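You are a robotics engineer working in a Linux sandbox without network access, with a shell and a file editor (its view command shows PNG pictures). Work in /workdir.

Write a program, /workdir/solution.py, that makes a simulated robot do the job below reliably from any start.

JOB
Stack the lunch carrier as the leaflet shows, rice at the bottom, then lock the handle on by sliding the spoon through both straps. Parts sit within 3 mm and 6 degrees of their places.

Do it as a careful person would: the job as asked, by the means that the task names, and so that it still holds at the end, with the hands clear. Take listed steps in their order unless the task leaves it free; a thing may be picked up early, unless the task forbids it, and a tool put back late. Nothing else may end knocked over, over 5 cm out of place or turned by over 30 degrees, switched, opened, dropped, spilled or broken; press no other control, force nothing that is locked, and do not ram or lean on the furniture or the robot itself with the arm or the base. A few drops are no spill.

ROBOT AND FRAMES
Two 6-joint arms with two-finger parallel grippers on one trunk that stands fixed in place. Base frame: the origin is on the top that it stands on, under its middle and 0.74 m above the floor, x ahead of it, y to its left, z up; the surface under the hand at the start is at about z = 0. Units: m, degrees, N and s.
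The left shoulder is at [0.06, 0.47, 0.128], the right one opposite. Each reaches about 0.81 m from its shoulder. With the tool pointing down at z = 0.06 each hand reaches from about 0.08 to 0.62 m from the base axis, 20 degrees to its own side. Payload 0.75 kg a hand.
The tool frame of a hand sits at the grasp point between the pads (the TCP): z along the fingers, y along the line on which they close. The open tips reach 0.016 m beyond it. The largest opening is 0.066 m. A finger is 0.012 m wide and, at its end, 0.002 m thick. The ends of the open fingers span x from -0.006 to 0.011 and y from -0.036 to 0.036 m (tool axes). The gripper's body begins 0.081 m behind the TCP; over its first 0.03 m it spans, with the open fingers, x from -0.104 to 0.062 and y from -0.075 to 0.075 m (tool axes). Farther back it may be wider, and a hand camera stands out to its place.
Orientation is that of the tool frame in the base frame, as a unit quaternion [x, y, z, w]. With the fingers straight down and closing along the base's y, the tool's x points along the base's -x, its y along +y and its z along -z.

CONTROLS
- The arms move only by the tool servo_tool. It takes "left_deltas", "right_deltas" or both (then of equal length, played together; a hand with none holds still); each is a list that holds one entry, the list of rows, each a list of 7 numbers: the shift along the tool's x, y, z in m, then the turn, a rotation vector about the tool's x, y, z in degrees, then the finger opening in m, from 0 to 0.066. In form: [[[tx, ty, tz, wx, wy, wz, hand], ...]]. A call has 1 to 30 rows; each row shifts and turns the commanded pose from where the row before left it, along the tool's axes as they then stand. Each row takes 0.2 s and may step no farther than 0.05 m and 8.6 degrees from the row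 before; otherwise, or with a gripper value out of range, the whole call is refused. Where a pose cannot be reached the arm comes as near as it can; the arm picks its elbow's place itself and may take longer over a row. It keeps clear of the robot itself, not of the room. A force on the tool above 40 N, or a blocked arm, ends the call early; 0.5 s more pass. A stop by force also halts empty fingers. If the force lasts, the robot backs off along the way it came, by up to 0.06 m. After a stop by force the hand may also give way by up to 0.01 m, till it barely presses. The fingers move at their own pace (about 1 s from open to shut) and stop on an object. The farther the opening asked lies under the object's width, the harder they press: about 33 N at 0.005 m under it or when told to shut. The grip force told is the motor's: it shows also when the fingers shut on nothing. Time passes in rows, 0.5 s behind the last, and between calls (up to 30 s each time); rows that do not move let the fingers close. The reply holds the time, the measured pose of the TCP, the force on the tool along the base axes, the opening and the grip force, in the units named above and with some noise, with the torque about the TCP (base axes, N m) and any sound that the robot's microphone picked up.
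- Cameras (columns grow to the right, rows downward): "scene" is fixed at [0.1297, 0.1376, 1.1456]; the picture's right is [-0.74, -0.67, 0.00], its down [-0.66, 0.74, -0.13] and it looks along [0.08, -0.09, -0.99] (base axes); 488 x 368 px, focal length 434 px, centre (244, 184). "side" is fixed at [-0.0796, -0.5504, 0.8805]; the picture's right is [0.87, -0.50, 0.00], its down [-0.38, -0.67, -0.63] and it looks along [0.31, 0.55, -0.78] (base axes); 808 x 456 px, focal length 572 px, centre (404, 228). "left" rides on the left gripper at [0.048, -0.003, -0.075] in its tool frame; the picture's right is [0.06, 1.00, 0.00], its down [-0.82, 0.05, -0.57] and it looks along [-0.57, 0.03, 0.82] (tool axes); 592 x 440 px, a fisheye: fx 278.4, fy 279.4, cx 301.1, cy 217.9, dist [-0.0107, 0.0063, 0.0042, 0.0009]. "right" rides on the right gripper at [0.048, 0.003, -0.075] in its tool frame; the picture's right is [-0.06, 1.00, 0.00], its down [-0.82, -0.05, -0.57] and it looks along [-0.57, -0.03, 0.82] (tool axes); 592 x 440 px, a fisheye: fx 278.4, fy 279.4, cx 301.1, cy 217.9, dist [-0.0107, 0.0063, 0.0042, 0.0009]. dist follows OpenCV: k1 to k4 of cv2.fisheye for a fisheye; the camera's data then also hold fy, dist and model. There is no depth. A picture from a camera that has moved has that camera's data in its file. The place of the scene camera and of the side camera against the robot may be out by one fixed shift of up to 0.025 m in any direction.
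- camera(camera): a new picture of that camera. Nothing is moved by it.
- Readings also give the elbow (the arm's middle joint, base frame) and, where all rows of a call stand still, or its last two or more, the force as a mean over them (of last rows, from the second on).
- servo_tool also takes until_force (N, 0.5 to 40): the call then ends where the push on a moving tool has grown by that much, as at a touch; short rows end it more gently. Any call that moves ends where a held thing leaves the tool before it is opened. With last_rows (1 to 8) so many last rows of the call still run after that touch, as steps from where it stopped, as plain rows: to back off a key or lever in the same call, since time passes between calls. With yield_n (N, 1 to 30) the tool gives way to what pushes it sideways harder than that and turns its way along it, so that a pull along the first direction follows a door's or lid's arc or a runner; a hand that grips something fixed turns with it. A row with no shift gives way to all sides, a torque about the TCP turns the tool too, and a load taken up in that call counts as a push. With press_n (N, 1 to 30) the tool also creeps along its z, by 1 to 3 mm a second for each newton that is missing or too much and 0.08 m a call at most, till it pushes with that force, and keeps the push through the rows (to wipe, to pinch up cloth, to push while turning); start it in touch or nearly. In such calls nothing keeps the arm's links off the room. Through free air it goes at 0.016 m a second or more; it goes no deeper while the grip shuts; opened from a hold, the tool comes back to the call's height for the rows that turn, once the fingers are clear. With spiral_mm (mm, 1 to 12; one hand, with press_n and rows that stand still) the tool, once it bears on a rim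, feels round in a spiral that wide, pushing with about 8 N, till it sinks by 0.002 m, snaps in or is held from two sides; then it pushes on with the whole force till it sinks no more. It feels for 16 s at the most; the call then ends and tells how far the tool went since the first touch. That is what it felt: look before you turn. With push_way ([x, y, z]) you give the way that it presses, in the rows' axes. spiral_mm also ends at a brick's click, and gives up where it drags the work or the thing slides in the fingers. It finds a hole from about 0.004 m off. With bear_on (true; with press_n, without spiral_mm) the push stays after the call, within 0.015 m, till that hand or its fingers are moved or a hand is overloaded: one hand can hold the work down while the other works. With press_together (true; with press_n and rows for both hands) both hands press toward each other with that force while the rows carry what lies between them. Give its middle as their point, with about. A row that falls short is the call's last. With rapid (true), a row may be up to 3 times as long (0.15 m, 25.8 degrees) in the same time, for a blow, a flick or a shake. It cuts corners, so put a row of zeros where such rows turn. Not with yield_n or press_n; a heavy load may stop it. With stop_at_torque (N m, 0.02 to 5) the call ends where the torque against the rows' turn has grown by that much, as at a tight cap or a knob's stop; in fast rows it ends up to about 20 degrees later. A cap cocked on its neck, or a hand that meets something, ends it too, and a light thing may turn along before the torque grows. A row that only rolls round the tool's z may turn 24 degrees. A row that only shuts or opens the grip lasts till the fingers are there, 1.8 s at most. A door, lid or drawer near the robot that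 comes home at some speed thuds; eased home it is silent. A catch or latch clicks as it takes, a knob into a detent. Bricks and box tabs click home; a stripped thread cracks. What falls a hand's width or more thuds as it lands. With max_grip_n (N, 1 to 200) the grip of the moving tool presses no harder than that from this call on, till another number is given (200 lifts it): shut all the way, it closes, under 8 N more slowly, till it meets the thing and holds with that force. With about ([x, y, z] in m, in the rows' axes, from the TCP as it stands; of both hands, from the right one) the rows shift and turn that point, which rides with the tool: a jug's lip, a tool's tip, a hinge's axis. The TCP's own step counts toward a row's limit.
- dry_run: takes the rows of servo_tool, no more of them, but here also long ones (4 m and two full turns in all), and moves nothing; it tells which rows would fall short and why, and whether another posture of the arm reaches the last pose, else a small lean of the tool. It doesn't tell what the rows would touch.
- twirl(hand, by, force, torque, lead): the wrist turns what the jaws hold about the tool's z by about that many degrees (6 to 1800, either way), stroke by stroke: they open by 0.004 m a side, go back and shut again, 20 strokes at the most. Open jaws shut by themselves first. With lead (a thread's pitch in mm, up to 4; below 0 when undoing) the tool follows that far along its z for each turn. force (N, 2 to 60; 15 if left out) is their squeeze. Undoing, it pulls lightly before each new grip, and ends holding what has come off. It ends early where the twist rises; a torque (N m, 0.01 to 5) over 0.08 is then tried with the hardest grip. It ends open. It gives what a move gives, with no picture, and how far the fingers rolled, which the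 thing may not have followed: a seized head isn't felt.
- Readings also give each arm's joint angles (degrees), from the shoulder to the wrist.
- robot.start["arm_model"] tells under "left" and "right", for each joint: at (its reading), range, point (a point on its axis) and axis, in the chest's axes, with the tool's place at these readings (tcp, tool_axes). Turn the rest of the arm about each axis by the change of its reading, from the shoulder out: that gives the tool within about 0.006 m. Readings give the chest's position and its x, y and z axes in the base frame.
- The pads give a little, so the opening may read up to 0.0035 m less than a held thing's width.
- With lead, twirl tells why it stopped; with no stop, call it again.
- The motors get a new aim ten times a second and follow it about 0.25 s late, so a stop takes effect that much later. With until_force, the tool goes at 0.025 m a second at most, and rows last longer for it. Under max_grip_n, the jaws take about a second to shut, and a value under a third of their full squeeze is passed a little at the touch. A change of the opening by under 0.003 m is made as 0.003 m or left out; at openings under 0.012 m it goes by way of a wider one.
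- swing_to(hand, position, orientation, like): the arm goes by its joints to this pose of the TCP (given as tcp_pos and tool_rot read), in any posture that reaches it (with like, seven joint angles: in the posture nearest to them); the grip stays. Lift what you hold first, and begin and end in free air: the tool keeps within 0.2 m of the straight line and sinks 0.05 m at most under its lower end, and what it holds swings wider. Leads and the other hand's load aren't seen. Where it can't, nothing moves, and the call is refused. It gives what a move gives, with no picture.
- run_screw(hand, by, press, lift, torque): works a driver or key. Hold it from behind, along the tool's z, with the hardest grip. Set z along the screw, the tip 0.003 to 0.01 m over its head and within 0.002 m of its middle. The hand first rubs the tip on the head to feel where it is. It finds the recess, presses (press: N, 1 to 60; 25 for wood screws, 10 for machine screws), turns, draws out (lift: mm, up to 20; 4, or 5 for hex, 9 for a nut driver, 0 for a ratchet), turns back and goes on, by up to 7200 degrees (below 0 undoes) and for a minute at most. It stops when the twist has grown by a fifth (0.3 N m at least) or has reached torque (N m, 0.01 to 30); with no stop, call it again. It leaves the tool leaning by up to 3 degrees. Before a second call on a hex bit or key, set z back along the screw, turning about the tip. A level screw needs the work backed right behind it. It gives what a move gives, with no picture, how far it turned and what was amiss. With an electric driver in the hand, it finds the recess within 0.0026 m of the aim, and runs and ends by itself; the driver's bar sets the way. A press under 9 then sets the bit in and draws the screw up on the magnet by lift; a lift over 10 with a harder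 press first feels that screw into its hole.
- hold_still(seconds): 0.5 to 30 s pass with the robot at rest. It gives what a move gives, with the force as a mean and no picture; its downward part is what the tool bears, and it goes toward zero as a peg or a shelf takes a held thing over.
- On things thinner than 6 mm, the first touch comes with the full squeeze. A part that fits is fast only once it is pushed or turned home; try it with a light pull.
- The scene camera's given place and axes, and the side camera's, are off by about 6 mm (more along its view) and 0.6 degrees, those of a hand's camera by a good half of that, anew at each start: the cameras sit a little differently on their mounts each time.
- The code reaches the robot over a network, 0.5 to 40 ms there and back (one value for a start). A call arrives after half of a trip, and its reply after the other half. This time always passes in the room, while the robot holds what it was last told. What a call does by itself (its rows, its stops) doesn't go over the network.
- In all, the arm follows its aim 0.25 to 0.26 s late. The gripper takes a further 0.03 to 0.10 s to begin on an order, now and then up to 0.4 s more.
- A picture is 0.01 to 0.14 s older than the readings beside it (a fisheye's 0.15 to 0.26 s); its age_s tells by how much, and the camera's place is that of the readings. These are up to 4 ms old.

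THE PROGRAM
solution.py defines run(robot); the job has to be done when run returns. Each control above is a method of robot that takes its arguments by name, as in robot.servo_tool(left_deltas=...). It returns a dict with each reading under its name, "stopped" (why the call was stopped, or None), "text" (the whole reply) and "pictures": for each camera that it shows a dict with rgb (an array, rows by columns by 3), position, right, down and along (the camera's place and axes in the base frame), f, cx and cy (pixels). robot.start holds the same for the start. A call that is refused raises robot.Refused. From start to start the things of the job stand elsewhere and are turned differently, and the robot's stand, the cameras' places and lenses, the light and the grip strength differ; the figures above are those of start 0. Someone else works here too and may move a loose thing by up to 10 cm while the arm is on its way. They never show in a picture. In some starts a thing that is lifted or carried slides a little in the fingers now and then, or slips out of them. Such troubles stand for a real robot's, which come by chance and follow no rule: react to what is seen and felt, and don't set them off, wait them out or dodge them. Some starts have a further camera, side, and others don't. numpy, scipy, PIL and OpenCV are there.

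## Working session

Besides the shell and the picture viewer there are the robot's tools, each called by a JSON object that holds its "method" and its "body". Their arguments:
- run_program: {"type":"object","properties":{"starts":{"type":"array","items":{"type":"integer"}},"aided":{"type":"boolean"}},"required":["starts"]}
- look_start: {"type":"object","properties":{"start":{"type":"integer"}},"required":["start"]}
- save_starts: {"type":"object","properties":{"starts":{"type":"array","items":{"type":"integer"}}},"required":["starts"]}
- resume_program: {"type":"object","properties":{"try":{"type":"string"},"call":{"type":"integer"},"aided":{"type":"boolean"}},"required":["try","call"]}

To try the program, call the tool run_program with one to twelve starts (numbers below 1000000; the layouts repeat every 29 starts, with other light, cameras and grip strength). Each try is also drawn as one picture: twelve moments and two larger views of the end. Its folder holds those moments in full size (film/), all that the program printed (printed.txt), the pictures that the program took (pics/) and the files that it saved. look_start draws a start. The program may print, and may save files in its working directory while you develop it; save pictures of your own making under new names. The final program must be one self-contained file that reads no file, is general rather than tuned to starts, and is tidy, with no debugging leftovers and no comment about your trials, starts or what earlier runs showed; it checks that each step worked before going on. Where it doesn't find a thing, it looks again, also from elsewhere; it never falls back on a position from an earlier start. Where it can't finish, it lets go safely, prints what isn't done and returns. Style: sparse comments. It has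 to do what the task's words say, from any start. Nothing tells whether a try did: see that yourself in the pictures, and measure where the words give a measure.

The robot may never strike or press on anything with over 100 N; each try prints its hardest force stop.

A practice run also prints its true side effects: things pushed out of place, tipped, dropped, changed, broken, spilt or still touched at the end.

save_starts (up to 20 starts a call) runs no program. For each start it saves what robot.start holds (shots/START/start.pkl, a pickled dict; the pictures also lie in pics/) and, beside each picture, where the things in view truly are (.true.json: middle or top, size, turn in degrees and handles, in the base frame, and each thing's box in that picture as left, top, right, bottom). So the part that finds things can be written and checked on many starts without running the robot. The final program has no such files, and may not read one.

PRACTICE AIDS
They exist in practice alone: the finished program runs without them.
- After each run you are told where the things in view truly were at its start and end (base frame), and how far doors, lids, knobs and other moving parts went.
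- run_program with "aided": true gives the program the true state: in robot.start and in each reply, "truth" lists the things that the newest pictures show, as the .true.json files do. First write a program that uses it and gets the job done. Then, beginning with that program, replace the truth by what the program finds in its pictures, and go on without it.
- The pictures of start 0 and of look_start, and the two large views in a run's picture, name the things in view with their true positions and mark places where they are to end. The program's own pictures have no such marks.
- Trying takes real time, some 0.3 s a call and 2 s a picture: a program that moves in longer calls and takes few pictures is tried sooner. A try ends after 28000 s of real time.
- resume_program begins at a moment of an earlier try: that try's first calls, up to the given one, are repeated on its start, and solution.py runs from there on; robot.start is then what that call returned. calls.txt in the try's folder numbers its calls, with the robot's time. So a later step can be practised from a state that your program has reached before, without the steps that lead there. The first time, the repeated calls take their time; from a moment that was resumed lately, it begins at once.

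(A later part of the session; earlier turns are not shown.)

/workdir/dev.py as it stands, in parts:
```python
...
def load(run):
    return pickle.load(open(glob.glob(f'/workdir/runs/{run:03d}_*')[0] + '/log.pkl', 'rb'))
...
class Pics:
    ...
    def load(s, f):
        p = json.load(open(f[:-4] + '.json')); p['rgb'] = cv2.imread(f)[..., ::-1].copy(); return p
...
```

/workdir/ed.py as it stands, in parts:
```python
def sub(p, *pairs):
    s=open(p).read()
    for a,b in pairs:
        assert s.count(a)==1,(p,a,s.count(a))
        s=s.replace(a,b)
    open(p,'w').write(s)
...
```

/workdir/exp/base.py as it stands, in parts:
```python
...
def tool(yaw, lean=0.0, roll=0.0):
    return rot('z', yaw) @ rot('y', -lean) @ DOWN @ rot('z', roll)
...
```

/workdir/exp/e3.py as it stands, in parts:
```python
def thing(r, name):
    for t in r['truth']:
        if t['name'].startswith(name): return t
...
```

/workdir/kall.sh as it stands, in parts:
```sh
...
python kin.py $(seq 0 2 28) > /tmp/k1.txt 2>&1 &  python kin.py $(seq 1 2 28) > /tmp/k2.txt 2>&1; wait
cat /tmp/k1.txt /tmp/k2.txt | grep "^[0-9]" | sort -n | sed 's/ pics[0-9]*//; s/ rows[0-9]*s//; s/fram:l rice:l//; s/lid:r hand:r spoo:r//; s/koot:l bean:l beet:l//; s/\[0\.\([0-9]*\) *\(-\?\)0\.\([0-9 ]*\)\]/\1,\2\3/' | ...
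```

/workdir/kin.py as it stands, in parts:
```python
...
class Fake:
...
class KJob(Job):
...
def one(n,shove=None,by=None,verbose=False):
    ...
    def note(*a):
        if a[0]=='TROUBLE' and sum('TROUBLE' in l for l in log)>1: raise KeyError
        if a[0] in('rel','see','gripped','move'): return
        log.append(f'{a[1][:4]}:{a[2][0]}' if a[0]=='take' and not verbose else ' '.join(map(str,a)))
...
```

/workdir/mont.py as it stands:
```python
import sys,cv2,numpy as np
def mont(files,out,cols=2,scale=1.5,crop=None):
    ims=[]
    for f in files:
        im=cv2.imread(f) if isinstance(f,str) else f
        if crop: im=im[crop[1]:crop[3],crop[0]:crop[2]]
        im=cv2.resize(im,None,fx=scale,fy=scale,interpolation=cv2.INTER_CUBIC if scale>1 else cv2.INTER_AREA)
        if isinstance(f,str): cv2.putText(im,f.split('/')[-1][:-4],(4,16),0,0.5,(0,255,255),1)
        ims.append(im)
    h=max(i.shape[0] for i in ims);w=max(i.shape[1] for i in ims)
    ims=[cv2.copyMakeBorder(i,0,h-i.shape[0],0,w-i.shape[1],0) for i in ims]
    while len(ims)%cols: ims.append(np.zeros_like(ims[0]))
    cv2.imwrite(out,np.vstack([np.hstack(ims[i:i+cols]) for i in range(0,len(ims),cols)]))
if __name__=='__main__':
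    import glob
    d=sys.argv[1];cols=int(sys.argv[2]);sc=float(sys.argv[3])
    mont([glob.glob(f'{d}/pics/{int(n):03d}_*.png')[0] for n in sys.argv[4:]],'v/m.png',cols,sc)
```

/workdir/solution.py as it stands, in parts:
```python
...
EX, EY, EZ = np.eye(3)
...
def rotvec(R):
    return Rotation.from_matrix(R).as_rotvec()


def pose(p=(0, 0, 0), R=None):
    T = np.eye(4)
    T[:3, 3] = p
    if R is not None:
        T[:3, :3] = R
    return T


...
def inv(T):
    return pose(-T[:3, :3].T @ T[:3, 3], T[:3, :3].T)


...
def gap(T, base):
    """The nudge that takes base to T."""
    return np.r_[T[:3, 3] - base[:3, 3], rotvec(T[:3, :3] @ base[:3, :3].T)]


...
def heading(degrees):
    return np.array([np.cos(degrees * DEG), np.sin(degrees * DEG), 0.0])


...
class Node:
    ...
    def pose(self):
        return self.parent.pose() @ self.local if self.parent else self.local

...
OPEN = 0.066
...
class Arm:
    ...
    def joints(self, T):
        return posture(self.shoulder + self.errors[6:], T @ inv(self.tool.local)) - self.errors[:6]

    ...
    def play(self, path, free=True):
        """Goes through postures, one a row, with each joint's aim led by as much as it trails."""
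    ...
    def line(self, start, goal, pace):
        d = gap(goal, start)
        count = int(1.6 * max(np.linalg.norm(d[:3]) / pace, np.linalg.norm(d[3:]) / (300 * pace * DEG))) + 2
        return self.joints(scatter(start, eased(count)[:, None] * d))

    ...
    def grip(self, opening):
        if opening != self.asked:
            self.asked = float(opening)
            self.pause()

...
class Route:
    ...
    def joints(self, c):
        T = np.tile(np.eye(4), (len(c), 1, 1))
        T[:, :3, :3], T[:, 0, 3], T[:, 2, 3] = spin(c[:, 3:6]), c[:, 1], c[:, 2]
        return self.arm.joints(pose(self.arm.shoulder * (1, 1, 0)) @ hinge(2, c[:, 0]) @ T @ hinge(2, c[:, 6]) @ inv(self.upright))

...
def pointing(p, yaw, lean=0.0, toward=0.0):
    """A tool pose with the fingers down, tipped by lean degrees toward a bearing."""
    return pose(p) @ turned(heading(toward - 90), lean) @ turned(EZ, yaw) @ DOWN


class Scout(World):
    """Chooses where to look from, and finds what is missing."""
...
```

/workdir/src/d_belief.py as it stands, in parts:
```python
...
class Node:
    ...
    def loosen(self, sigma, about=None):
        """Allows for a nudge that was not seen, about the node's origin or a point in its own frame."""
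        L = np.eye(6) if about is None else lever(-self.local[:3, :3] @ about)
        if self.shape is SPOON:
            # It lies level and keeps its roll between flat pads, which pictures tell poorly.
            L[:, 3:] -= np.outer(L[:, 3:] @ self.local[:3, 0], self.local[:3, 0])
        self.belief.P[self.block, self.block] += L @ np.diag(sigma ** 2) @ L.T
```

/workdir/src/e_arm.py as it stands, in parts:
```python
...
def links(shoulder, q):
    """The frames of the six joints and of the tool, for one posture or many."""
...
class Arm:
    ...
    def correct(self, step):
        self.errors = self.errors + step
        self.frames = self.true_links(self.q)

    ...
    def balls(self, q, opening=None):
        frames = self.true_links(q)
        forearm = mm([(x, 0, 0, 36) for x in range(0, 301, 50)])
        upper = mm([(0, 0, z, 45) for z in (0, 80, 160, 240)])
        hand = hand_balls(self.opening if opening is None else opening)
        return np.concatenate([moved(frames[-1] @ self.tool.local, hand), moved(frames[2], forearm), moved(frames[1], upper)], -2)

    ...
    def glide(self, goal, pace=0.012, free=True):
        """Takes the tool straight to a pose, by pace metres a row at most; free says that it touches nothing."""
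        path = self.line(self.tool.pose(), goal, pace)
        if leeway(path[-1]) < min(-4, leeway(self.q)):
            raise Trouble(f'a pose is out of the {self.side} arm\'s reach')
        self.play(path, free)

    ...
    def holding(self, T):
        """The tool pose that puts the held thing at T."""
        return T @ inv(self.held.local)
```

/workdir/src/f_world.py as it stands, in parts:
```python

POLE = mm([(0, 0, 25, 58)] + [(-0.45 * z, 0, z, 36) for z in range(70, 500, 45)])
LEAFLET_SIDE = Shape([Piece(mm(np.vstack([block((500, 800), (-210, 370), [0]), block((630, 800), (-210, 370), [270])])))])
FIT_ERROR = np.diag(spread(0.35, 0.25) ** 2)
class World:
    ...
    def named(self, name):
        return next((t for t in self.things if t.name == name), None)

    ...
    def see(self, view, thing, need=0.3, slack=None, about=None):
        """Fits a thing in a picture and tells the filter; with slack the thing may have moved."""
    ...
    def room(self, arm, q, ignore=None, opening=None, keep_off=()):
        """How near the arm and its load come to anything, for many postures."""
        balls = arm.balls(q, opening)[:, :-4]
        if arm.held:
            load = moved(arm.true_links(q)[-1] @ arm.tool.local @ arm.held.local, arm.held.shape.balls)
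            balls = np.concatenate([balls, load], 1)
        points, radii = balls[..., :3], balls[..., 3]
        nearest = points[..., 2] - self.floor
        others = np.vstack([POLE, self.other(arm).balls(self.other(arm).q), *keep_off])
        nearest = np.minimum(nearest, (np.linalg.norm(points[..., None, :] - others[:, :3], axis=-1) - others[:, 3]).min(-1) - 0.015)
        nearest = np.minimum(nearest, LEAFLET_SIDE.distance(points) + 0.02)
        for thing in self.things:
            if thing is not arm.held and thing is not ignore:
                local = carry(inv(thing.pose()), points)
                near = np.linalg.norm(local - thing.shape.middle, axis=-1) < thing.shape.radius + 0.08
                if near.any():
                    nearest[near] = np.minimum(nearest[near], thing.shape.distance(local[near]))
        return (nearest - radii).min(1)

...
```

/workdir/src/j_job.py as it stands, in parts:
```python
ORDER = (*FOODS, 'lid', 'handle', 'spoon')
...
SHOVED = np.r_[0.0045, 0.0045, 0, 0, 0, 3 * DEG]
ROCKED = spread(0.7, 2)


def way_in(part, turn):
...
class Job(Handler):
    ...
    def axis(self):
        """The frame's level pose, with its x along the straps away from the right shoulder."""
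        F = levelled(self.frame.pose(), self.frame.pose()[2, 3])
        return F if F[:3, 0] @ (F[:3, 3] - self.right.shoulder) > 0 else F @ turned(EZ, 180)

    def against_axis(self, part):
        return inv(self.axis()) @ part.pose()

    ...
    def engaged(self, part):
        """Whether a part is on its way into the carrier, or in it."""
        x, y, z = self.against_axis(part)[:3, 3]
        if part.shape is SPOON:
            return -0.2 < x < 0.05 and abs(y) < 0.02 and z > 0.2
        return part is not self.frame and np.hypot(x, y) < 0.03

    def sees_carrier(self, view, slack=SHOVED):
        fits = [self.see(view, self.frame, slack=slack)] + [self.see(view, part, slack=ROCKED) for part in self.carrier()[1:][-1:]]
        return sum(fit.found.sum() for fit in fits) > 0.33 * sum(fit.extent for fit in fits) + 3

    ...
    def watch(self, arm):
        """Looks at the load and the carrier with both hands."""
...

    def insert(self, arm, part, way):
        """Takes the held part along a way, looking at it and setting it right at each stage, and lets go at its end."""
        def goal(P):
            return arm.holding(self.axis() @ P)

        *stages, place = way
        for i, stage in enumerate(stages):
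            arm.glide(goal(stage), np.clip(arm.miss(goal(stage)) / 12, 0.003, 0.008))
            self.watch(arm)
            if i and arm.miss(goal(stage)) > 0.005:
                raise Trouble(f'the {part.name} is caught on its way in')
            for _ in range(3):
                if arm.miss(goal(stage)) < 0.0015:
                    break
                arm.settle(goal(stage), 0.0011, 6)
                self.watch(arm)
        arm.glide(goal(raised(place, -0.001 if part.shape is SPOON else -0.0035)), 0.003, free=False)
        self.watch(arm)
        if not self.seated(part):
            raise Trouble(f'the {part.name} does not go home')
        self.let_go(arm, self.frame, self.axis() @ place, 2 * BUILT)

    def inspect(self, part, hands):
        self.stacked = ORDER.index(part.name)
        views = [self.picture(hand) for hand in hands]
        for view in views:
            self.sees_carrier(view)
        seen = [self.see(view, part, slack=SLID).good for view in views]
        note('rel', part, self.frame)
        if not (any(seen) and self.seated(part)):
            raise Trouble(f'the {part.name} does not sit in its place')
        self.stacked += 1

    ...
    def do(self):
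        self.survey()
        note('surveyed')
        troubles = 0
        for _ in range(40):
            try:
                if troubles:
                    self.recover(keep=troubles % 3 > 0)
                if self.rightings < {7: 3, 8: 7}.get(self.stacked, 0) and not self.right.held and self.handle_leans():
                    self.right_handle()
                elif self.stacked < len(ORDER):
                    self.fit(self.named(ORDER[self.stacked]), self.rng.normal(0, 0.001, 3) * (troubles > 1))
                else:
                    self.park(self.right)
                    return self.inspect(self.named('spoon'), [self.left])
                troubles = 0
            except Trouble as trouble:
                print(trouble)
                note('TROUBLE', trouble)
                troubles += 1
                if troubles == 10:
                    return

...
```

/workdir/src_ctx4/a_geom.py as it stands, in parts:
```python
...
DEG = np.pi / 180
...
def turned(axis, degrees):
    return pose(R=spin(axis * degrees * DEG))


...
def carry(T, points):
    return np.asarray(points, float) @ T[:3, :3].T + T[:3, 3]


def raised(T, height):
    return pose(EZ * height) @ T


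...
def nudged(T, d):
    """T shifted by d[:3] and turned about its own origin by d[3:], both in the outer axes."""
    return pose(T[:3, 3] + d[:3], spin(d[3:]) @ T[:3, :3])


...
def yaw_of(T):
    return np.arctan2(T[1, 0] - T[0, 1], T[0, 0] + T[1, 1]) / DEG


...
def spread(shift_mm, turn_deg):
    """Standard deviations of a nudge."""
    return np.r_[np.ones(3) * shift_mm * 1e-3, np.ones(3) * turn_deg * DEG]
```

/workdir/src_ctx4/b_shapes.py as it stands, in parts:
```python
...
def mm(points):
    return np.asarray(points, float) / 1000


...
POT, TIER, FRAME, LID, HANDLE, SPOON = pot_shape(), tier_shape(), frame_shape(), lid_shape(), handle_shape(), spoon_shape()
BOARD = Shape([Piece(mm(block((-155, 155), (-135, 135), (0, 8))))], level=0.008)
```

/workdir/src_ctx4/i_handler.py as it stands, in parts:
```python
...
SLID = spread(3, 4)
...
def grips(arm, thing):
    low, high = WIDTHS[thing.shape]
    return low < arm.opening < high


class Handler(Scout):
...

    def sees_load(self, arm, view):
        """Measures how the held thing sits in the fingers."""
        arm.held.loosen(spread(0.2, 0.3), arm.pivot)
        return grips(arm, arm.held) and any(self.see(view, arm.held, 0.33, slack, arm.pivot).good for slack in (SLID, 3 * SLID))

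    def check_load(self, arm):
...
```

```bash
cd /workdir && export OMP_NUM_THREADS=1 OPENBLAS_NUM_THREADS=1 && python - <<'E'
from dev import *
M=pickle.load(open('runs/015_start9/moves.pkl','rb'))
for m in M:
    if 155<m['n']<225:
        T=links(np.array([.06,.47 if m['side']=='left' else -.47,.128]),m['q'])[-1]
        print(m['n'],m['side'],(m['q']/DEG).round(),T[:3,3].round(3),T[:3,2].round(2),m['held'])
E
sed -n 1,60p runs/015_start9/log.txt | grep -v " s0.00" | cut -c1-100 | head -50
```

```text
158 left [ -67.   17.   54.    0.  107. -139.] [0.229 0.07  0.301] [ 0.02 -0.04 -1.  ] None
159 right [ 25. -12. 104.   0.  88.  -1.] [ 0.329 -0.344  0.222] [-0.  0. -1.] None
160 left [-25. -12. 104.  -1.  86.  -1.] [0.333 0.341 0.221] [ 0.02 -0.02 -1.  ] None
161 right [ 25. -11. 104.  -0.  88.  -1.] [ 0.329 -0.346  0.22 ] [-0.01 -0.01 -1.  ] None
164 left [-46.  -9. 106. -14.  66.  65.] [0.285 0.177 0.212] [ 0.05 -0.36 -0.93] None
167 right [ 25. -11. 104.  -0.  88.  -1.] [ 0.33  -0.346  0.221] [-0.   -0.01 -1.  ] None
168 left [-25. -12. 104.  -1.  86.  -1.] [0.333 0.343 0.223] [ 0.03 -0.02 -1.  ] None
169 right [ 25. -12. 104.  -0.  88.  -1.] [ 0.329 -0.346  0.22 ] [-0.01 -0.01 -1.  ] None
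172 left [-81. -12. 128.  38.  29. -28.] [0.176 0.095 0.155] [ 0.38 -0.57 -0.73] None
174 right [ 25. -11. 104.  -0.  88.  -1.] [ 0.329 -0.346  0.221] [-0.01 -0.01 -1.  ] None
175 left [-25. -12. 105.  -1.  86.  -1.] [0.331 0.341 0.221] [ 0.02 -0.02 -1.  ] None
176 right [ 25. -12. 104.  -0.  88.  -2.] [ 0.329 -0.345  0.222] [-0.01 -0.   -1.  ] None
179 left [-43. -10. 113. -22.  62.  41.] [0.27  0.18  0.184] [-0.04 -0.43 -0.9 ] None
181 right [ 25. -12. 104.  -0.  88.  -1.] [ 0.329 -0.346  0.22 ] [-0.01 -0.01 -1.  ] None
182 left [-25. -12. 104.  -1.  86.  -1.] [0.333 0.343 0.223] [ 0.02 -0.02 -1.  ] None
183 right [ 25. -11. 104.  -0.  88.  -2.] [ 0.329 -0.345  0.22 ] [-0.01 -0.01 -1.  ] None
186 left [-50.  -3. 102. -10.  67.  55.] [0.29  0.151 0.193] [ 0.04 -0.3  -0.95] None
188 right [ 25. -12. 104.  -1.  88.  -1.] [ 0.33  -0.345  0.222] [ 0.   -0.01 -1.  ] None
189 left [-25. -12. 104.  -0.  86.  -1.] [0.332 0.342 0.221] [ 0.02 -0.02 -1.  ] None
190 right [ 25. -12. 104.  -0.  88.  -1.] [ 0.329 -0.344  0.221] [-0. -0. -1.] None
193 left [-59. -10. 107.   2.  64.  25.] [0.256 0.156 0.21 ] [ 0.19 -0.27 -0.94] None
195 right [ 25. -11. 104.  -0.  88.  -1.] [ 0.33  -0.345  0.221] [-0.01 -0.01 -1.  ] None
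196 left [-25. -12. 105.  -1.  86.  -1.] [0.331 0.342 0.222] [ 0.02 -0.02 -1.  ] None
197 right [ 25. -12. 104.  -0.  88.  -1.] [ 0.329 -0.346  0.221] [-0.01 -0.01 -1.  ] None
200 left [-40.  -8. 111. -22.  58.  68.] [0.309 0.179 0.184] [ 0.05 -0.45 -0.89] None
202 right [ 25. -11. 104.  -0.  88.  -1.] [ 0.33  -0.345  0.22 ] [-0.   -0.01 -1.  ] None
203 left [-25. -12. 104.  -1.  86.  -1.] [0.332 0.342 0.222] [ 0.02 -0.02 -1.  ] None
204 right [ 25. -11. 104.  -0.  88.  -2.] [ 0.33  -0.347  0.22 ] [-0.01 -0.01 -1.  ] None
207 left [-23.  -4. 118. -53.  71.  86.] [0.297 0.204 0.176] [-0.25 -0.71 -0.66] None
209 right [ 25. -11. 104.  -0.  88.  -1.] [ 0.33  -0.345  0.221] [-0.01 -0.01 -1.  ] None
210 left [ -0. -27. 134.   6.  71.  39.] [0.272 0.489 0.14 ] [ 0.05  0.1  -0.99] None
213 left [  1. -23. 141.   6.  59.  39.] [0.273 0.493 0.09 ] [ 0.06  0.09 -0.99] None
215 left [  1. -23. 142.   6.  58.  39.] [0.273 0.494 0.087] [ 0.07  0.1  -0.99] None
216 left [  2. -20. 145.   7.  51.  39.] [0.274 0.497 0.061] [ 0.06  0.1  -0.99] None
217 left [  2. -20. 144.   7.  52.  39.] [0.273 0.498 0.061] [ 0.06  0.1  -0.99] None
219 left [  2. -25. 138.   6.  64.  41.] [0.274 0.496 0.11 ] [ 0.06  0.09 -0.99] kootu
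221 right [ 33.   4. 115.  82.  59. -27.] [ 0.32  -0.097  0.204] [-0.14  0.93 -0.35] None
224 left [ -63.   11.   61.   -7.  100. -126.] [0.231 0.077 0.312] [-0.03 -0.19 -0.98] kootu
  l#20 beans s0.83 e155 u0 d1.6/1.3
  l#20 beetroot s0.68 e117 u0 d3.0/0.7
  l#20 kootu s0.51 e115 u4 d3.8/6.6
  l#20 kootu s0.55 e139 u1 d2.1/2.3
  l#20 beans s0.76 e141 u0 d0.9/0.3
  l#20 beetroot s0.79 e49 u1 d1.0/0.4
  l#20 sambar s0.67 e97 u0 d1.7/0.6
  l#20 kootu s0.65 e123 u2 d2.9/1.1
  l#20 beans s0.72 e138 u0 d0.8/0.3
  l#20 sambar s0.68 e75 u0 d0.7/0.3
  l#20 beetroot s0.68 e54 u1 d1.2/0.2
  l#20 sambar s0.46 e87 u1 d3.8/0.4
  l#20 kootu s0.53 e138 u2 d1.4/1.4
  l#20 beans s0.70 e137 u0 d0.3/0.2
  l#20 beetroot s0.78 e143 u2 d1.5/1.0
  r#20 kootu s0.58 e67 u1 d17.9/2.3
  r#20 beans s0.33 e96 u1 d2.5/0.5
  r#20 sambar s0.69 e153 u0 d4.0/0.7
  r#20 beetroot s0.49 e32 u0 d1.7/0.4
  r#20 sambar s0.66 e151 u1 d2.8/1.0
  r#20 sambar s0.70 e127 u2 d3.9/0.4
  r#20 beans s0.57 e54 u1 d1.6/0.3
  r#20 beans s0.45 e81 u1 d3.0/0.3
  r#20 sambar s0.59 e41 u0 d0.8/0.2
  l#20 beans s0.78 e216 u0 d0.6/0.3
  l#20 beans s0.71 e200 u0 d0.3/0.1
  l#20 beans s0.67 e194 u0 d0.5/0.1
  l#20 beans s0.64 e191 u0 d1.2/0.3
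  r#20 beans s0.33 e143 u0 d1.7/0.2
  r#20 beans s0.45 e68 u0 d0.7/0.1
  r#20 beans s0.45 e117 u1 d2.2/0.3
  l#20 beetroot s0.64 e175 u0 d0.7/0.2
  l#20 beetroot s0.77 e52 u0 d0.3/0.1
  l#20 beetroot s0.63 e74 u0 d0.9/0.3
  l#20 beetroot s0.74 e201 u1 d0.8/0.3
  r#20 beetroot s0.46 e44 u0 d2.9/0.2
  l#20 kootu s0.56 e156 u0 d0.5/1.2
  l#20 kootu s0.59 e192 u2 d0.6/0.6
  l#20 kootu s0.67 e174 u1 d0.6/0.4
  l#20 kootu s0.53 e192 u1 d0.4/0.3
  r#20 kootu s0.50 e98 u0 d1.7/0.2
  l#20 sambar s0.61 e152 u0 d1.0/0.5
  l#20 sambar s0.70 e98 u0 d1.2/0.3
  l#20 sambar s0.37 e134 u0 d1.6/0.1
  r#20 sambar s0.64 e214 u1 d0.4/0.8
```

```bash
cd /workdir && ls exp; grep -ln "dry_run" exp/*.py t*.py runs/*/solution.py 2>/dev/null; grep -n "LOWEST =" -r src_ctx3 runs/00[3-9]*/solution.py | cut -c1-200 | head; python - <<'E'
import pickle
s=pickle.load(open('shots/9/start.pkl','rb'))
print(s['arm_model']['left'])
import json,glob
for f in glob.glob('shots/9/pics/*scene.true.json'):
    j=json.load(open(f))
    for t in (j if isinstance(j,list) else j['things']):
        if 'board' in t['name']: print(t)
E
```

```text
base.py
cam.py
e1.py
e2.py
e3.py
e4.py
hyst.py
log.py
rec.py
s1.py
src_ctx3/e_arm.py:11:LOWEST = np.array([-100, -29, 29, -100, 12, -166]) * DEG
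runs/007_start0/solution.py:555:LOWEST = np.array([-100, -29, 29, -100, 12, -166]) * DEG
runs/007_start13/solution.py:555:LOWEST = np.array([-100, -29, 29, -100, 12, -166]) * DEG
runs/007_start16/solution.py:555:LOWEST = np.array([-100, -29, 29, -100, 12, -166]) * DEG
runs/007_start18/solution.py:555:LOWEST = np.array([-100, -29, 29, -100, 12, -166]) * DEG
runs/007_start3/solution.py:555:LOWEST = np.array([-100, -29, 29, -100, 12, -166]) * DEG
runs/007_start6/solution.py:555:LOWEST = np.array([-100, -29, 29, -100, 12, -166]) * DEG
runs/008_start0/solution.py:584:LOWEST = np.array([-100, -29, 29, -100, 12, -166]) * DEG
runs/009_start0/solution.py:586:LOWEST = np.array([-100, -29, 29, -100, 12, -166]) * DEG
runs/009_start6/solution.py:586:LOWEST = np.array([-100, -29, 29, -100, 12, -166]) * DEG
{'at': [54.39, 33.47, 0.0, 34.5, 0.15, 113.04, 54.07], 'range': [[-175.0, 175.0], [-104.0, 70.0], [0.0, 0.0], [2.0, 178.0], [-175.0, 175.0], [-105.0, 126.0], [-175.0, 175.0]], 'point': [[0.06, 0.47, -0.048], [0.06, 0.47, 0.0], [0.06, 0.47, 0.0], [0.1852, 0.2951, 0.2174], [0.2932, 0.1444, 0.2924], [0.3472, 0.069, 0.33], [0.3459, 0.0703, 0.2252]], 'axis': [[0.0, 0.0, -1.0], [0.813, 0.5822, 0.0], [0.0, 0.0, 0.0], [0.813, 0.5822, 0.0], [-0.5397, 0.7537, -0.375], [0.8136, 0.5814, -0.0024], [0.0122, -0.013, 0.9998]], 'slides': [False, False, False, False, False, False, False], 'tcp': [0.3448, 0.0716, 0.1302], 'tool_axes': [[-0.9999, 0.0058, 0.0115], [0.006, 0.9999, 0.0129], [-0.0114, 0.013, -0.9999]]}
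{'name': 'draining board', 'centre': [0.345, -0.185, 0.01], 'size': [0.31, 0.27, 0.02], 'yaw': -90.0, 'tilt': 0, 'foot_top_z': [0.0, 0.02], 'box': [250, 112, 364, 206]}
{'name': 'draining board', 'centre': [0.368, 0.341, 0.004], 'size': [0.31, 0.27, 0.008], 'yaw': -94.0, 'tilt': 0, 'foot_top_z': [0.0, 0.008], 'box': [80, 132, 186, 220]}
```

```bash
cd /workdir && cat build.py; cat > exp/probe_near.py <<'E'
def run(robot):
    w = Scout(robot); a = w.left
    a.grip(OPEN)
    for z in (0.25, 0.14):
        for r in (0.26, 0.22, 0.2, 0.18, 0.16, 0.14, 0.12):
            T = pointing(a.shoulder * (1, 1, 0) + r * heading(5) + z * EZ, 0)
            step = inv(a.command) @ T
            d = robot.dry_run(left_deltas=[[[*map(float, step[:3, 3]), *map(float, rotvec(step[:3, :3]) / DEG), 0.066]]])
            q = a.joints(T)
            print(z, r, (q / DEG).round(), d['text'][:230].replace('\n', ' '))
            try:
                a.play(a.line(a.tool.pose(), T, 0.02))
            except Trouble as t:
                print('  T', t)
            print('    got', (a.q / DEG).round(1), (gap(a.reading, T)[:3] * 1000).round())
E
python build.py probe_near && wc -l solution.py
```

```text
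import glob, sys
src=''.join(open(f).read() for f in sorted(glob.glob('/workdir/src/*.py')))
for extra in sys.argv[1:]: src+='\n\n'+open(f'/workdir/exp/{extra}.py').read()
open('/workdir/solution.py','w').write(src)
compile(src,'solution.py','exec'); print(len(src.splitlines()),'lines')
1692 lines
1692 solution.py
```

{"method": "run_program", "body": {"starts": [9], "aided": true}}

```text
start 9: the program ran to its end; ended at 30 s after 30 calls; force stops 0; side effects: none; picture: runs/016_start9/film.png
truly, at the start (base frame, m): carrier frame middle [0.31, 0.08, 0.124], turned -90.0 degrees; rice tier middle [0.435, 0.257, 0.031], turned -94.0 degrees; sambar tier middle [0.223, -0.063, 0.031], turned -176.0 degrees; kootu tier middle [0.239, 0.461, 0.031], turned -38.0 degrees; beans tier middle [0.295, 0.228, 0.031], turned -5.0 degrees; beetroot tier middle [0.416, 0.457, 0.031], turned 61.0 degrees; carrier lid middle [0.262, -0.318, 0.02], turned -87.0 degrees; carrier handle middle [0.385, -0.115, 0.037], turned -90.0 degrees; locking spoon middle [0.453, -0.223, 0.019], turned -90.0 degrees; lunch carrier leaflet middle [0.636, 0.099, 0.133], turned -91.0 degrees; draining board middle [0.345, -0.185, 0.01], turned -90.0 degrees; draining board middle [0.368, 0.341, 0.004], turned -94.0 degrees
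truly, at the end (base frame, m): carrier frame middle [0.31, 0.08, 0.124], turned -90.0 degrees; rice tier middle [0.435, 0.257, 0.031], turned -94.0 degrees; sambar tier middle [0.223, -0.063, 0.031], turned -176.0 degrees; kootu tier middle [0.239, 0.461, 0.031], turned -38.0 degrees; beans tier middle [0.295, 0.228, 0.031], turned -5.0 degrees; beetroot tier middle [0.416, 0.457, 0.031], turned 61.0 degrees; carrier lid middle [0.262, -0.318, 0.02], turned -87.0 degrees; carrier handle middle [0.385, -0.115, 0.037], turned -90.0 degrees; locking spoon middle [0.453, -0.223, 0.019], turned -90.0 degrees; draining board middle [0.368, 0.341, 0.004], turned -94.0 degrees; draining board middle [0.345, -0.185, 0.01], turned -90.0 degrees
0.25 0.26 [  5. -19. 105.  -0.  93.   5.] every row is in reach
    got [  6.  -18.8 105.6  -1.   93.4   6.1] [-1.  1. -2.]
0.25 0.22 [  5. -26. 111.  -0.  95.   5.] every row is in reach
    got [  6.3 -25.8 111.1  -0.6  94.7   6.3] [ 2.  3. -1.]
0.25 0.2 [  5. -30. 114.  -0.  96.   5.] every row is in reach
    got [  6.1 -30.3 114.2  -0.4  95.9   6.2] [-1.  2. -1.]
0.25 0.18 [  5. -34. 116.  -0.  98.   5.] every row is in reach
    got [ 5.200e+00 -3.380e+01  1.162e+02  1.000e-01  9.760e+01  4.800e+00] [0. 1. 1.]
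0.25 0.16 [  5. -38. 119.  -0.  99.   5.] every row is in reach
    got [  5.4 -37.9 118.9  -0.4  98.9   6. ] [-0. -0. -1.]
0.25 0.14 [  5. -42. 121.  -0. 101.   5.] every row is in reach
    got [ 5.200e+00 -4.150e+01  1.206e+02  1.000e-01  1.010e+02  5.200e+00] [ 0.  1. -1.]
0.25 0.12 [  5. -46. 122.  -0. 103.   5.] every row is in reach
    got [  5.7 -45.5 122.3  -0.3 103.4   5.6] [-1.  0. -0.]
0.14 0.26 [  5. -16. 124.  -0.  72.   5.] every row is in reach
    got [  4.7 -15.8 124.1  -0.4  72.1   5.1] [-0. -3. -1.]
0.14 0.22 [  5. -24. 131.  -0.  73.   5.] every row is in reach
    got [ 4.90e+00 -2.40e+01  1.31e+02 -1.00e-01  7.27e+01  4.80e+00] [ 1. -1. -1.]
0.14 0.2 [  5. -28. 134.  -0.  74.   5.] every row is in reach
    got [  5.2 -27.9 133.7  -0.2  74.3   5.2] [ 1.  0. -0.]
0.14 0.18 [  5. -33. 137.  -0.  76.   5.] every row is in reach
    got [ 4.800e+00 -3.260e+01  1.366e+02  1.000e-01  7.580e+01  4.800e+00] [ 1. -0.  1.]
0.14 0.16 [  5. -37. 139.  -0.  78.   5.] every row is in reach
    got [  5.1 -36.9 139.2  -0.2  78.    5.3] [ 0. -1.  0.]
0.14 0.14 [  5. -42. 142.  -0.  80.   5.] every row is in reach
    got [  4.4 -41.9 141.9   0.2  79.8   4.1] [ 0. -1. -1.]
0.14 0.12 [  5. -47. 144.  -0.  83.   5.] every row is in reach
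    got [  6.4 -47.  144.2  -0.3  82.5   6.3] [ 0.  2. -1.]
```

View /workdir/runs/016_start9/film.png

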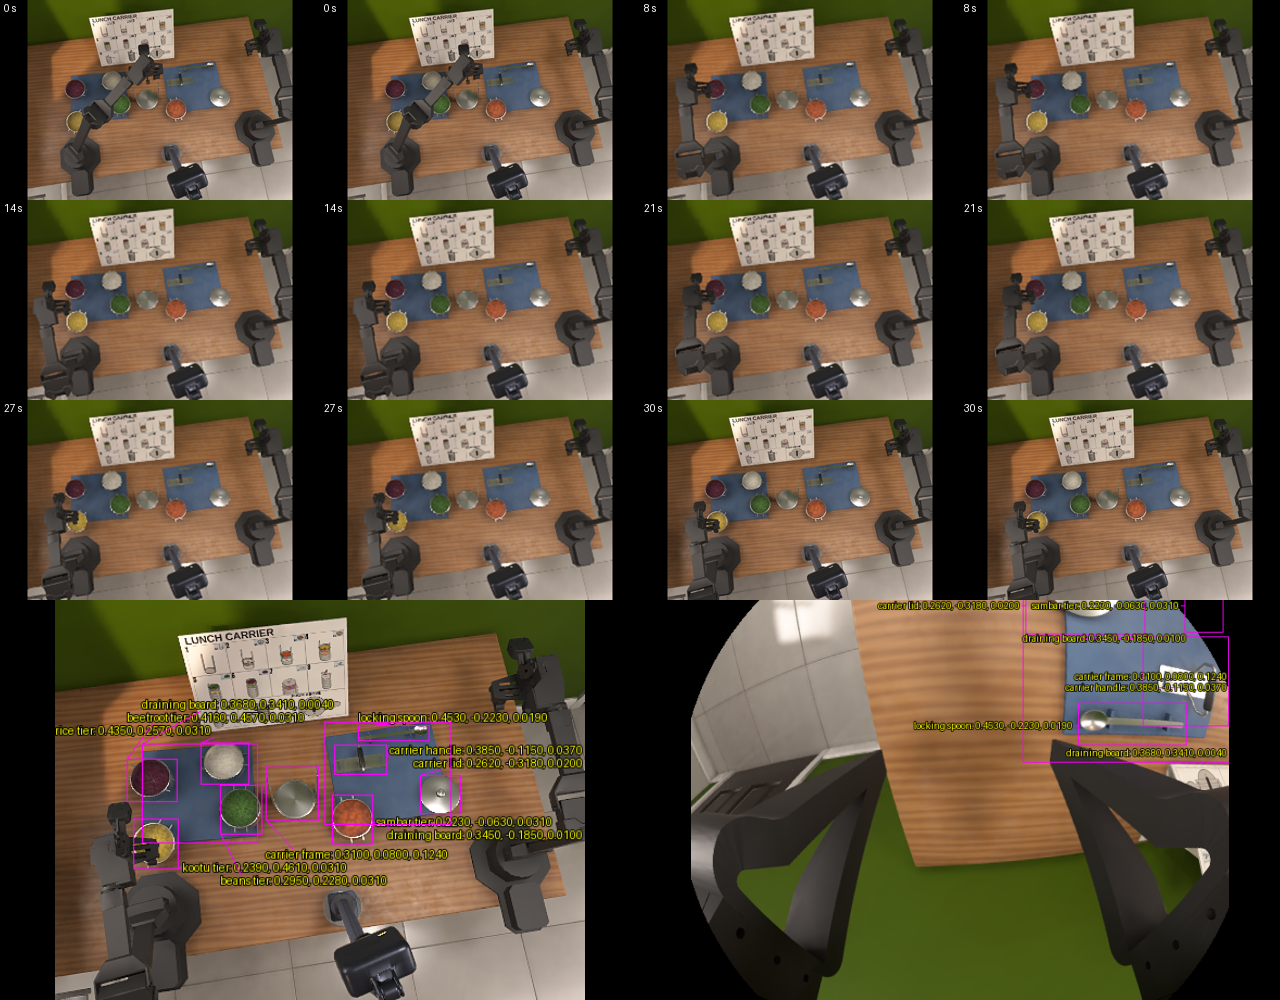

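```bash
cd /workdir && cp -r src src_ctx5
python - <<'E'
from ed import *
sub('src/e_arm.py', ("np.array([-100, -29, 29,", "np.array([-100, -44, 29,"))
sub('src/f_world.py',
 ("POLE = mm([(0, 0, 25, 58)] + [(-0.45 * z, 0, z, 36) for z in range(70, 500, 45)])",
  "POLE = mm([(0, 0, 25, 58)] + [(-0.45 * z, 0, z, 36) for z in range(70, 500, 45)])\nBASES = mm([(60, y, z, r) for y in (-470, 470) for z, r in ((25, 88), (115, 60))])"),
 ("np.vstack([POLE, self.other", "np.vstack([POLE, BASES, self.other"))
sub('src/i_handler.py',
 ("""    def sees_load(self, arm, view):
        \"\"\"Measures how the held thing sits in the fingers.\"\"\"
        arm.held.loosen(spread(0.2, 0.3), arm.pivot)
        return grips(arm, arm.held) and any(self.see(view, arm.held, 0.33, slack, arm.pivot).good for slack in (SLID, 3 * SLID))
""", """    def slacks(self, thing):
        \"\"\"How far a thing may have slid, first a little and then a lot.\"\"\"
        return SLID, 3 * SLID

    def sees_load(self, arm, view):
        \"\"\"Measures how the held thing sits in the fingers.\"\"\"
        arm.held.loosen(spread(0.2, 0.3), arm.pivot)
        return grips(arm, arm.held) and any(self.see(view, arm.held, 0.27, slack, arm.pivot).good for slack in self.slacks(arm.held))
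"""))
sub('src/j_job.py',
 ("ROCKED = spread(0.7, 2)\n", "ROCKED = spread(0.7, 2)\nTHREADED = np.r_[0.004, spread(1, 0.4)[1:]]\n"),
 ("""    def sees_carrier(self, view, slack=SHOVED):""",
  """    def slacks(self, thing):
        threaded = thing.shape is SPOON and self.engaged(thing) and self.against_axis(thing)[0, 3] > -0.158
        return (THREADED,) if threaded else super().slacks(thing)

    def sees_carrier(self, view, slack=SHOVED):"""),
 ("self.see(view, part, slack=SLID).good for view in views]", "self.see(view, part, slack=self.slacks(part)[0]).good for view in views]"),
 ("""        arm.glide(goal(raised(place, -0.001 if part.shape is SPOON else -0.0035)), 0.003, free=False)
        self.watch(arm)
""", """        if part.shape is HANDLE:
            self.centre(arm, raised(place, 0.0012))
        else:
            arm.glide(goal(raised(place, -0.001 if part.shape is SPOON else -0.0035)), 0.003, free=False)
            self.watch(arm)
"""),
 ("""    def insert(self, arm, part, way):""",
  """    def centre(self, arm, place):
        \"\"\"Holds the handle just over the straps' narrow shoulders, midway between them.\"\"\"
        for i in range(12):
            arm.glide(arm.holding(self.axis() @ place), 0.003, free=False)
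            if i == 0:
                self.watch(arm)
            if np.all(np.abs(gap(self.against_axis(arm.held), place)[:3]) < (0.0012, 0.0003, 0.001)):
                break
        note('rel', arm.held, self.frame)
        note('centred', i, (place[:3, 3] * 1000).round(1))

    def insert(self, arm, part, way):"""),
 ("{7: 3, 8: 7}", "{7: 5, 8: 8}"))
E
cat > mc.py <<'E'
from kin import *
import kin
class MJob(KJob):
    def survey(s):
        rng=s.robot.mc
        for a in s.arms: a.correct(rng.normal(0,1,9)*np.r_[np.array([1.5,.8,.8,3.5,.9,2])*DEG,.003,.003,.002])
        super().survey()
        for t in s.things:
            if t.shape in (TIER,LID,HANDLE): t.local=nudged(t.local,np.r_[0,0,0,rng.normal(0,2*DEG,2),0])
        s.moved=''
        if rng.random()<.8:
            t=s.named(rng.choice([*ORDER,'frame']))
            for _ in range(300):
                a=rng.uniform(0,360); T=pose(heading(a)*rng.uniform(.04,.1))@t.local@turned(EZ,rng.normal(0,15)); P=carry(T,t.shape.balls[:,:3])
                ok=all(np.linalg.norm(P[:,None,:2]-carry(o.pose(),o.shape.balls[:,:3])[:,:2],axis=2).min()>.015 and np.hypot(*gap(o.pose(),T)[:2])>.06 for o in s.things if o is not t and o.shape is not BOARD)
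                ok&=P[:,0].max()<.49 and min(np.linalg.norm(P[:,:2]-p,axis=1).min()-r for p,r in (((0,0),.07),((.06,.47),.11),((.06,-.47),.11)))>0
                if ok: t.local=T; s.moved=f'{t.name}@{T[:2,3].round(2)}y{yaw_of(T):.0f}'; break
        dev.note('x');dev.note(s.moved)
kin.KJob=MJob
_F=Fake.__init__
def go(seed):
    def init(s,n): _F(s,n); s.mc=np.random.default_rng(seed)
    Fake.__init__=init; print('seed',seed,end=' '); return one(seed%29)
if __name__=='__main__':
    for k in sys.argv[1:]: go(int(k))
E
export OMP_NUM_THREADS=1 OPENBLAS_NUM_THREADS=1
(python mc.py $(seq 0 2 57) > /tmp/m1.txt 2>&1 &  python mc.py $(seq 1 2 57) > /tmp/m2.txt 2>&1; wait); cat /tmp/m1.txt /tmp/m2.txt | sort -k2 -n | sed 's/ pics[0-9]*//; s/ rows[0-9]*s//; s/fram:l rice:l//; s/lid:r hand:r spoo:r//; s/koot:l bean:l beet:l//; s/surveyed//' | cut -c1-200
```

```text
seed 0 0 ok 8s [0.28 0.04] lid@[ 0.18 -0.33]y103   samb:r samb:l  lid:r hand:r centred 0 [  0.    0.  230.2] spoo:r
seed 1 1 ok 7s [0.28 0.04] beans@[0.15 0.3 ]y177   samb:l  lid:r hand:r centred 0 [  0.    0.  230.2] spoo:r
seed 2 2 ok 8s [0.28 0.04] beetroot@[0.43 0.4 ]y46   samb:r samb:l koot:l tight13 bean:l beet:l lid:r hand:r centred 0 [  0.    0.  230.2] spoo:r
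seed 3 3 ok 7s [0.28 0.04]    samb:l  lid:r hand:r centred 0 [  0.    0.  230.2] spoo:r
seed 4 4 ok 9s [0.28 0.04]    samb:r samb:l  lid:r hand:r centred 0 [  0.    0.  230.2] spoo:r
seed 5 5 ok 10s [0.28 0.04] beans@[0.28 0.29]y-91   samb:r samb:l  lid:r hand:r centred 0 [  0.    0.  230.2] spoo:r
seed 6 6 ok 12s [0.26 0.05] handle@[ 0.35 -0.02]y-162   samb:r samb:l koot:l tight12 bean:l beet:l lid:r hand:r hand:r centred 0 [  0.    0.  230.2] spoo:r
seed 7 7 ok 7s [0.28 0.04] frame@[0.29 0.14]y169  tight13  samb:l  lid:r hand:r centred 0 [  0.    0.  230.2] spoo:r
seed 8 8 ok 8s [0.28 0.04] frame@[0.37 0.11]y107   samb:r samb:l  lid:r hand:r centred 0 [  0.    0.  230.2] spoo:r
seed 9 9 ok 7s [0.33 0.07] sambar@[ 0.24 -0.02]y-176   samb:l  lid:r hand:r centred 0 [  0.    0.  230.2] spoo:r
seed 10 10 ok 8s [0.28 0.04] beetroot@[0.41 0.5 ]y160   samb:r samb:l  lid:r hand:r centred 0 [  0.    0.  230.2] spoo:r
seed 11 11 ok 6s [0.28 0.04] frame@[0.21 0.13]y107   samb:l  lid:r hand:r centred 0 [  0.    0.  230.2] spoo:r
seed 12 12 ok 8s [0.25 0.05] handle@[ 0.32 -0.08]y-73   samb:r samb:l  lid:r hand:r centred 0 [  0.    0.  230.2] spoo:r
seed 13 13 ok 6s [0.29 0.04] rice@[0.42 0.19]y-44   samb:l  lid:r hand:r centred 0 [  0.    0.  230.2] spoo:r
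seed 14 14 ok 7s [0.28 0.05]    samb:r samb:l  lid:r hand:r centred 0 [  0.    0.  230.2] spoo:r
seed 15 15 ok 9s [0.28 0.04] rice@[0.37 0.2 ]y-108   samb:r samb:l  lid:r hand:r centred 0 [  0.    0.  230.2] spoo:r
seed 16 16 ok 7s [0.24 0.09] kootu@[0.31 0.47]y-137   samb:l  lid:r hand:r centred 0 [  0.    0.  230.2] spoo:r
seed 17 17 ok 8s [0.28 0.04] sambar@[ 0.22 -0.14]y-113   samb:r samb:l  lid:r hand:r centred 0 [  0.    0.  230.2] spoo:r
seed 18 18 ok 8s [0.28 0.04] handle@[ 0.4  -0.04]y81   samb:r samb:l  lid:r hand:r centred 0 [  0.    0.  230.2] spoo:r
seed 19 19 ok 8s [0.28 0.04] lid@[ 0.18 -0.33]y75   samb:r samb:l  lid:r hand:r centred 0 [  0.    0.  230.2] spoo:r
seed 20 20 ok 7s [0.28 0.06] kootu@[0.21 0.39]y-101   samb:l  lid:r hand:r centred 0 [  0.    0.  230.2] spoo:r
seed 21 21 ok 9s [0.28 0.04] kootu@[0.26 0.49]y-76   samb:r samb:l  lid:r hand:r centred 0 [  0.    0.  230.2] spoo:r
seed 22 22 ok 6s [0.28 0.04] kootu@[0.23 0.43]y76   samb:l  lid:r hand:r centred 0 [  0.    0.  230.2] spoo:r
seed 23 23 ok 8s [0.28 0.04] lid@[ 0.32 -0.34]y1   samb:r samb:l  lid:r hand:r centred 0 [  0.    0.  230.2] spoo:r
seed 24 24 ok 8s [0.28 0.04] handle@[ 0.39 -0.06]y-71   samb:l koot:l tight13 bean:l beet:l lid:r hand:r centred 0 [  0.    0.  230.2] spoo:r
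seed 25 25 ok 8s [0.28 0.04] lid@[ 0.33 -0.33]y-68   samb:r samb:l  lid:r hand:r centred 0 [  0.    0.  230.2] spoo:r
seed 26 26 ok 8s [0.28 0.05] beetroot@[0.43 0.5 ]y174   samb:r samb:l  lid:r hand:r centred 0 [  0.    0.  230.2] spoo:r
seed 27 27 ok 8s [0.28 0.04]    samb:r samb:l  lid:r hand:r centred 0 [  0.    0.  230.2] spoo:r
seed 28 28 ok 8s [0.28 0.04] frame@[0.24 0.08]y174   samb:r samb:l  lid:r hand:r centred 0 [  0.    0.  230.2] spoo:r
seed 29 0 ok 8s [0.28 0.04] lid@[ 0.2 -0.3]y129   samb:r samb:l  lid:r hand:r centred 0 [  0.    0.  230.2] spoo:r
seed 30 1 ok 7s [0.27 0.05] handle@[ 0.36 -0.07]y-64   samb:l  lid:r hand:r centred 0 [  0.    0.  230.2] spoo:r
seed 31 2 ok 8s [0.28 0.04] beans@[0.15 0.26]y51   samb:r samb:l  lid:r hand:r centred 0 [  0.    0.  230.2] spoo:r
seed 32 3 ok 8s [0.28 0.04] spoon@[ 0.46 -0.29]y-90   samb:l  lid:r hand:r centred 0 [  0.    0.  230.2] spoo:r
seed 33 4 ok 8s [0.28 0.04] kootu@[0.29 0.48]y-109   samb:r samb:l  lid:r hand:r centred 0 [  0.    0.  230.2] spoo:r
seed 34 5 ok 8s [0.28 0.04] frame@[0.26 0.07]y-106   samb:r samb:l  lid:r hand:r centred 0 [  0.    0.  230.2] spoo:r
seed 35 6 ok 9s [0.28 0.04] handle@[ 0.37 -0.07]y-177   samb:r samb:l  lid:r hand:r centred 11 [  0.    0.  230.2] spoo:r
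seed 36 7 ok 7s [0.28 0.04] lid@[ 0.24 -0.34]y131   samb:l  lid:r hand:r centred 0 [  0.    0.  230.2] spoo:r
seed 37 8 ok 8s [0.28 0.04] spoon@[ 0.46 -0.28]y-82   samb:r samb:l  lid:r hand:r centred 0 [  0.    0.  230.2] spoo:r
seed 38 9 ok 9s [0.28 0.05] rice@[0.44 0.19]y-67   samb:r samb:l  lid:r hand:r centred 0 [  0.    0.  230.2] spoo:r
seed 39 10 ok 9s [0.28 0.04] rice@[0.37 0.22]y-71   samb:r samb:l  lid:r hand:r centred 0 [  0.    0.  230.2] spoo:r
seed 40 11 ok 9s [0.28 0.04] spoon@[ 0.45 -0.17]y-100   samb:r samb:l  lid:r hand:r centred 0 [  0.    0.  230.2] spoo:r
seed 41 12 ok 9s [0.28 0.04] spoon@[ 0.42 -0.3 ]y-106   samb:r samb:l  lid:r hand:r centred 0 [  0.    0.  230.2] spoo:r
seed 42 13 ok 7s [0.29 0.04] frame@[0.26 0.09]y-81   samb:l  lid:r hand:r centred 0 [  0.    0.  230.2] spoo:r
seed 43 14 ok 8s [0.28 0.05] handle@[ 0.41 -0.01]y-71   samb:r samb:l  lid:r hand:r centred 0 [  0.    0.  230.2] spoo:r
seed 44 15 ok 9s [0.28 0.04] lid@[ 0.35 -0.29]y22   samb:r samb:l  lid:r hand:r centred 0 [  0.    0.  230.2] spoo:r
seed 45 16 ok 8s [0.24 0.09] spoon@[ 0.42 -0.13]y-72   samb:l  lid:r hand:r centred 0 [  0.    0.  230.2] spoo:r
seed 46 17 ok 7s [0.28 0.05] lid@[ 0.25 -0.24]y113   samb:l  lid:r hand:r centred 0 [  0.    0.  230.2] spoo:r
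seed 47 18 ok 8s [0.27 0.04] beans@[0.15 0.29]y96   samb:r samb:l  lid:r hand:r centred 0 [  0.    0.  230.2] spoo:r
seed 48 19 ok 7s [0.28 0.04] spoon@[ 0.37 -0.28]y-76   samb:l  lid:r hand:r centred 0 [  0.    0.  230.2] spoo:r
seed 49 20 ok 7s [0.28 0.06] sambar@[ 0.13 -0.11]y15   samb:l  lid:r hand:r centred 0 [  0.    0.  230.2] spoo:r
seed 50 21 ok 9s [0.28 0.04] lid@[ 0.32 -0.28]y-18   samb:r samb:l  lid:r hand:r centred 0 [  0.    0.  230.2] spoo:r
seed 51 22 ok 10s [0.28 0.04] sambar@[ 0.26 -0.13]y-101   samb:r samb:l  lid:r hand:r centred 0 [  0.    0.  230.2] spoo:r
seed 52 23 ok 8s [0.28 0.05] handle@[ 0.35 -0.06]y-90   samb:r samb:l  lid:r hand:r centred 0 [  0.    0.  230.2] spoo:r
seed 53 24 ok 10s [0.28 0.04] spoon@[ 0.44 -0.26]y-109   samb:r samb:l  lid:r hand:r centred 0 [  0.    0.  230.2] spoo:r
seed 54 25 ok 9s [0.28 0.04] spoon@[ 0.43 -0.3 ]y-97   samb:r samb:l  lid:r hand:r centred 0 [  0.    0.  230.2] spoo:r
seed 55 26 ok 9s [0.28 0.05] rice@[0.41 0.22]y-80   samb:r samb:l  lid:r hand:r centred 0 [  0.    0.  230.2] spoo:r
seed 56 27 ok 9s [0.28 0.04] rice@[0.39 0.33]y97   samb:r samb:l  lid:r hand:r centred 0 [  0.    0.  230.2] spoo:r
seed 57 28 ok 9s [0.28 0.04]    samb:r samb:l  lid:r hand:r centred 0 [  0.    0.  230.2] spoo:r
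```

```bash
cd /workdir && python build.py rec log
```

```text
1766 lines
```

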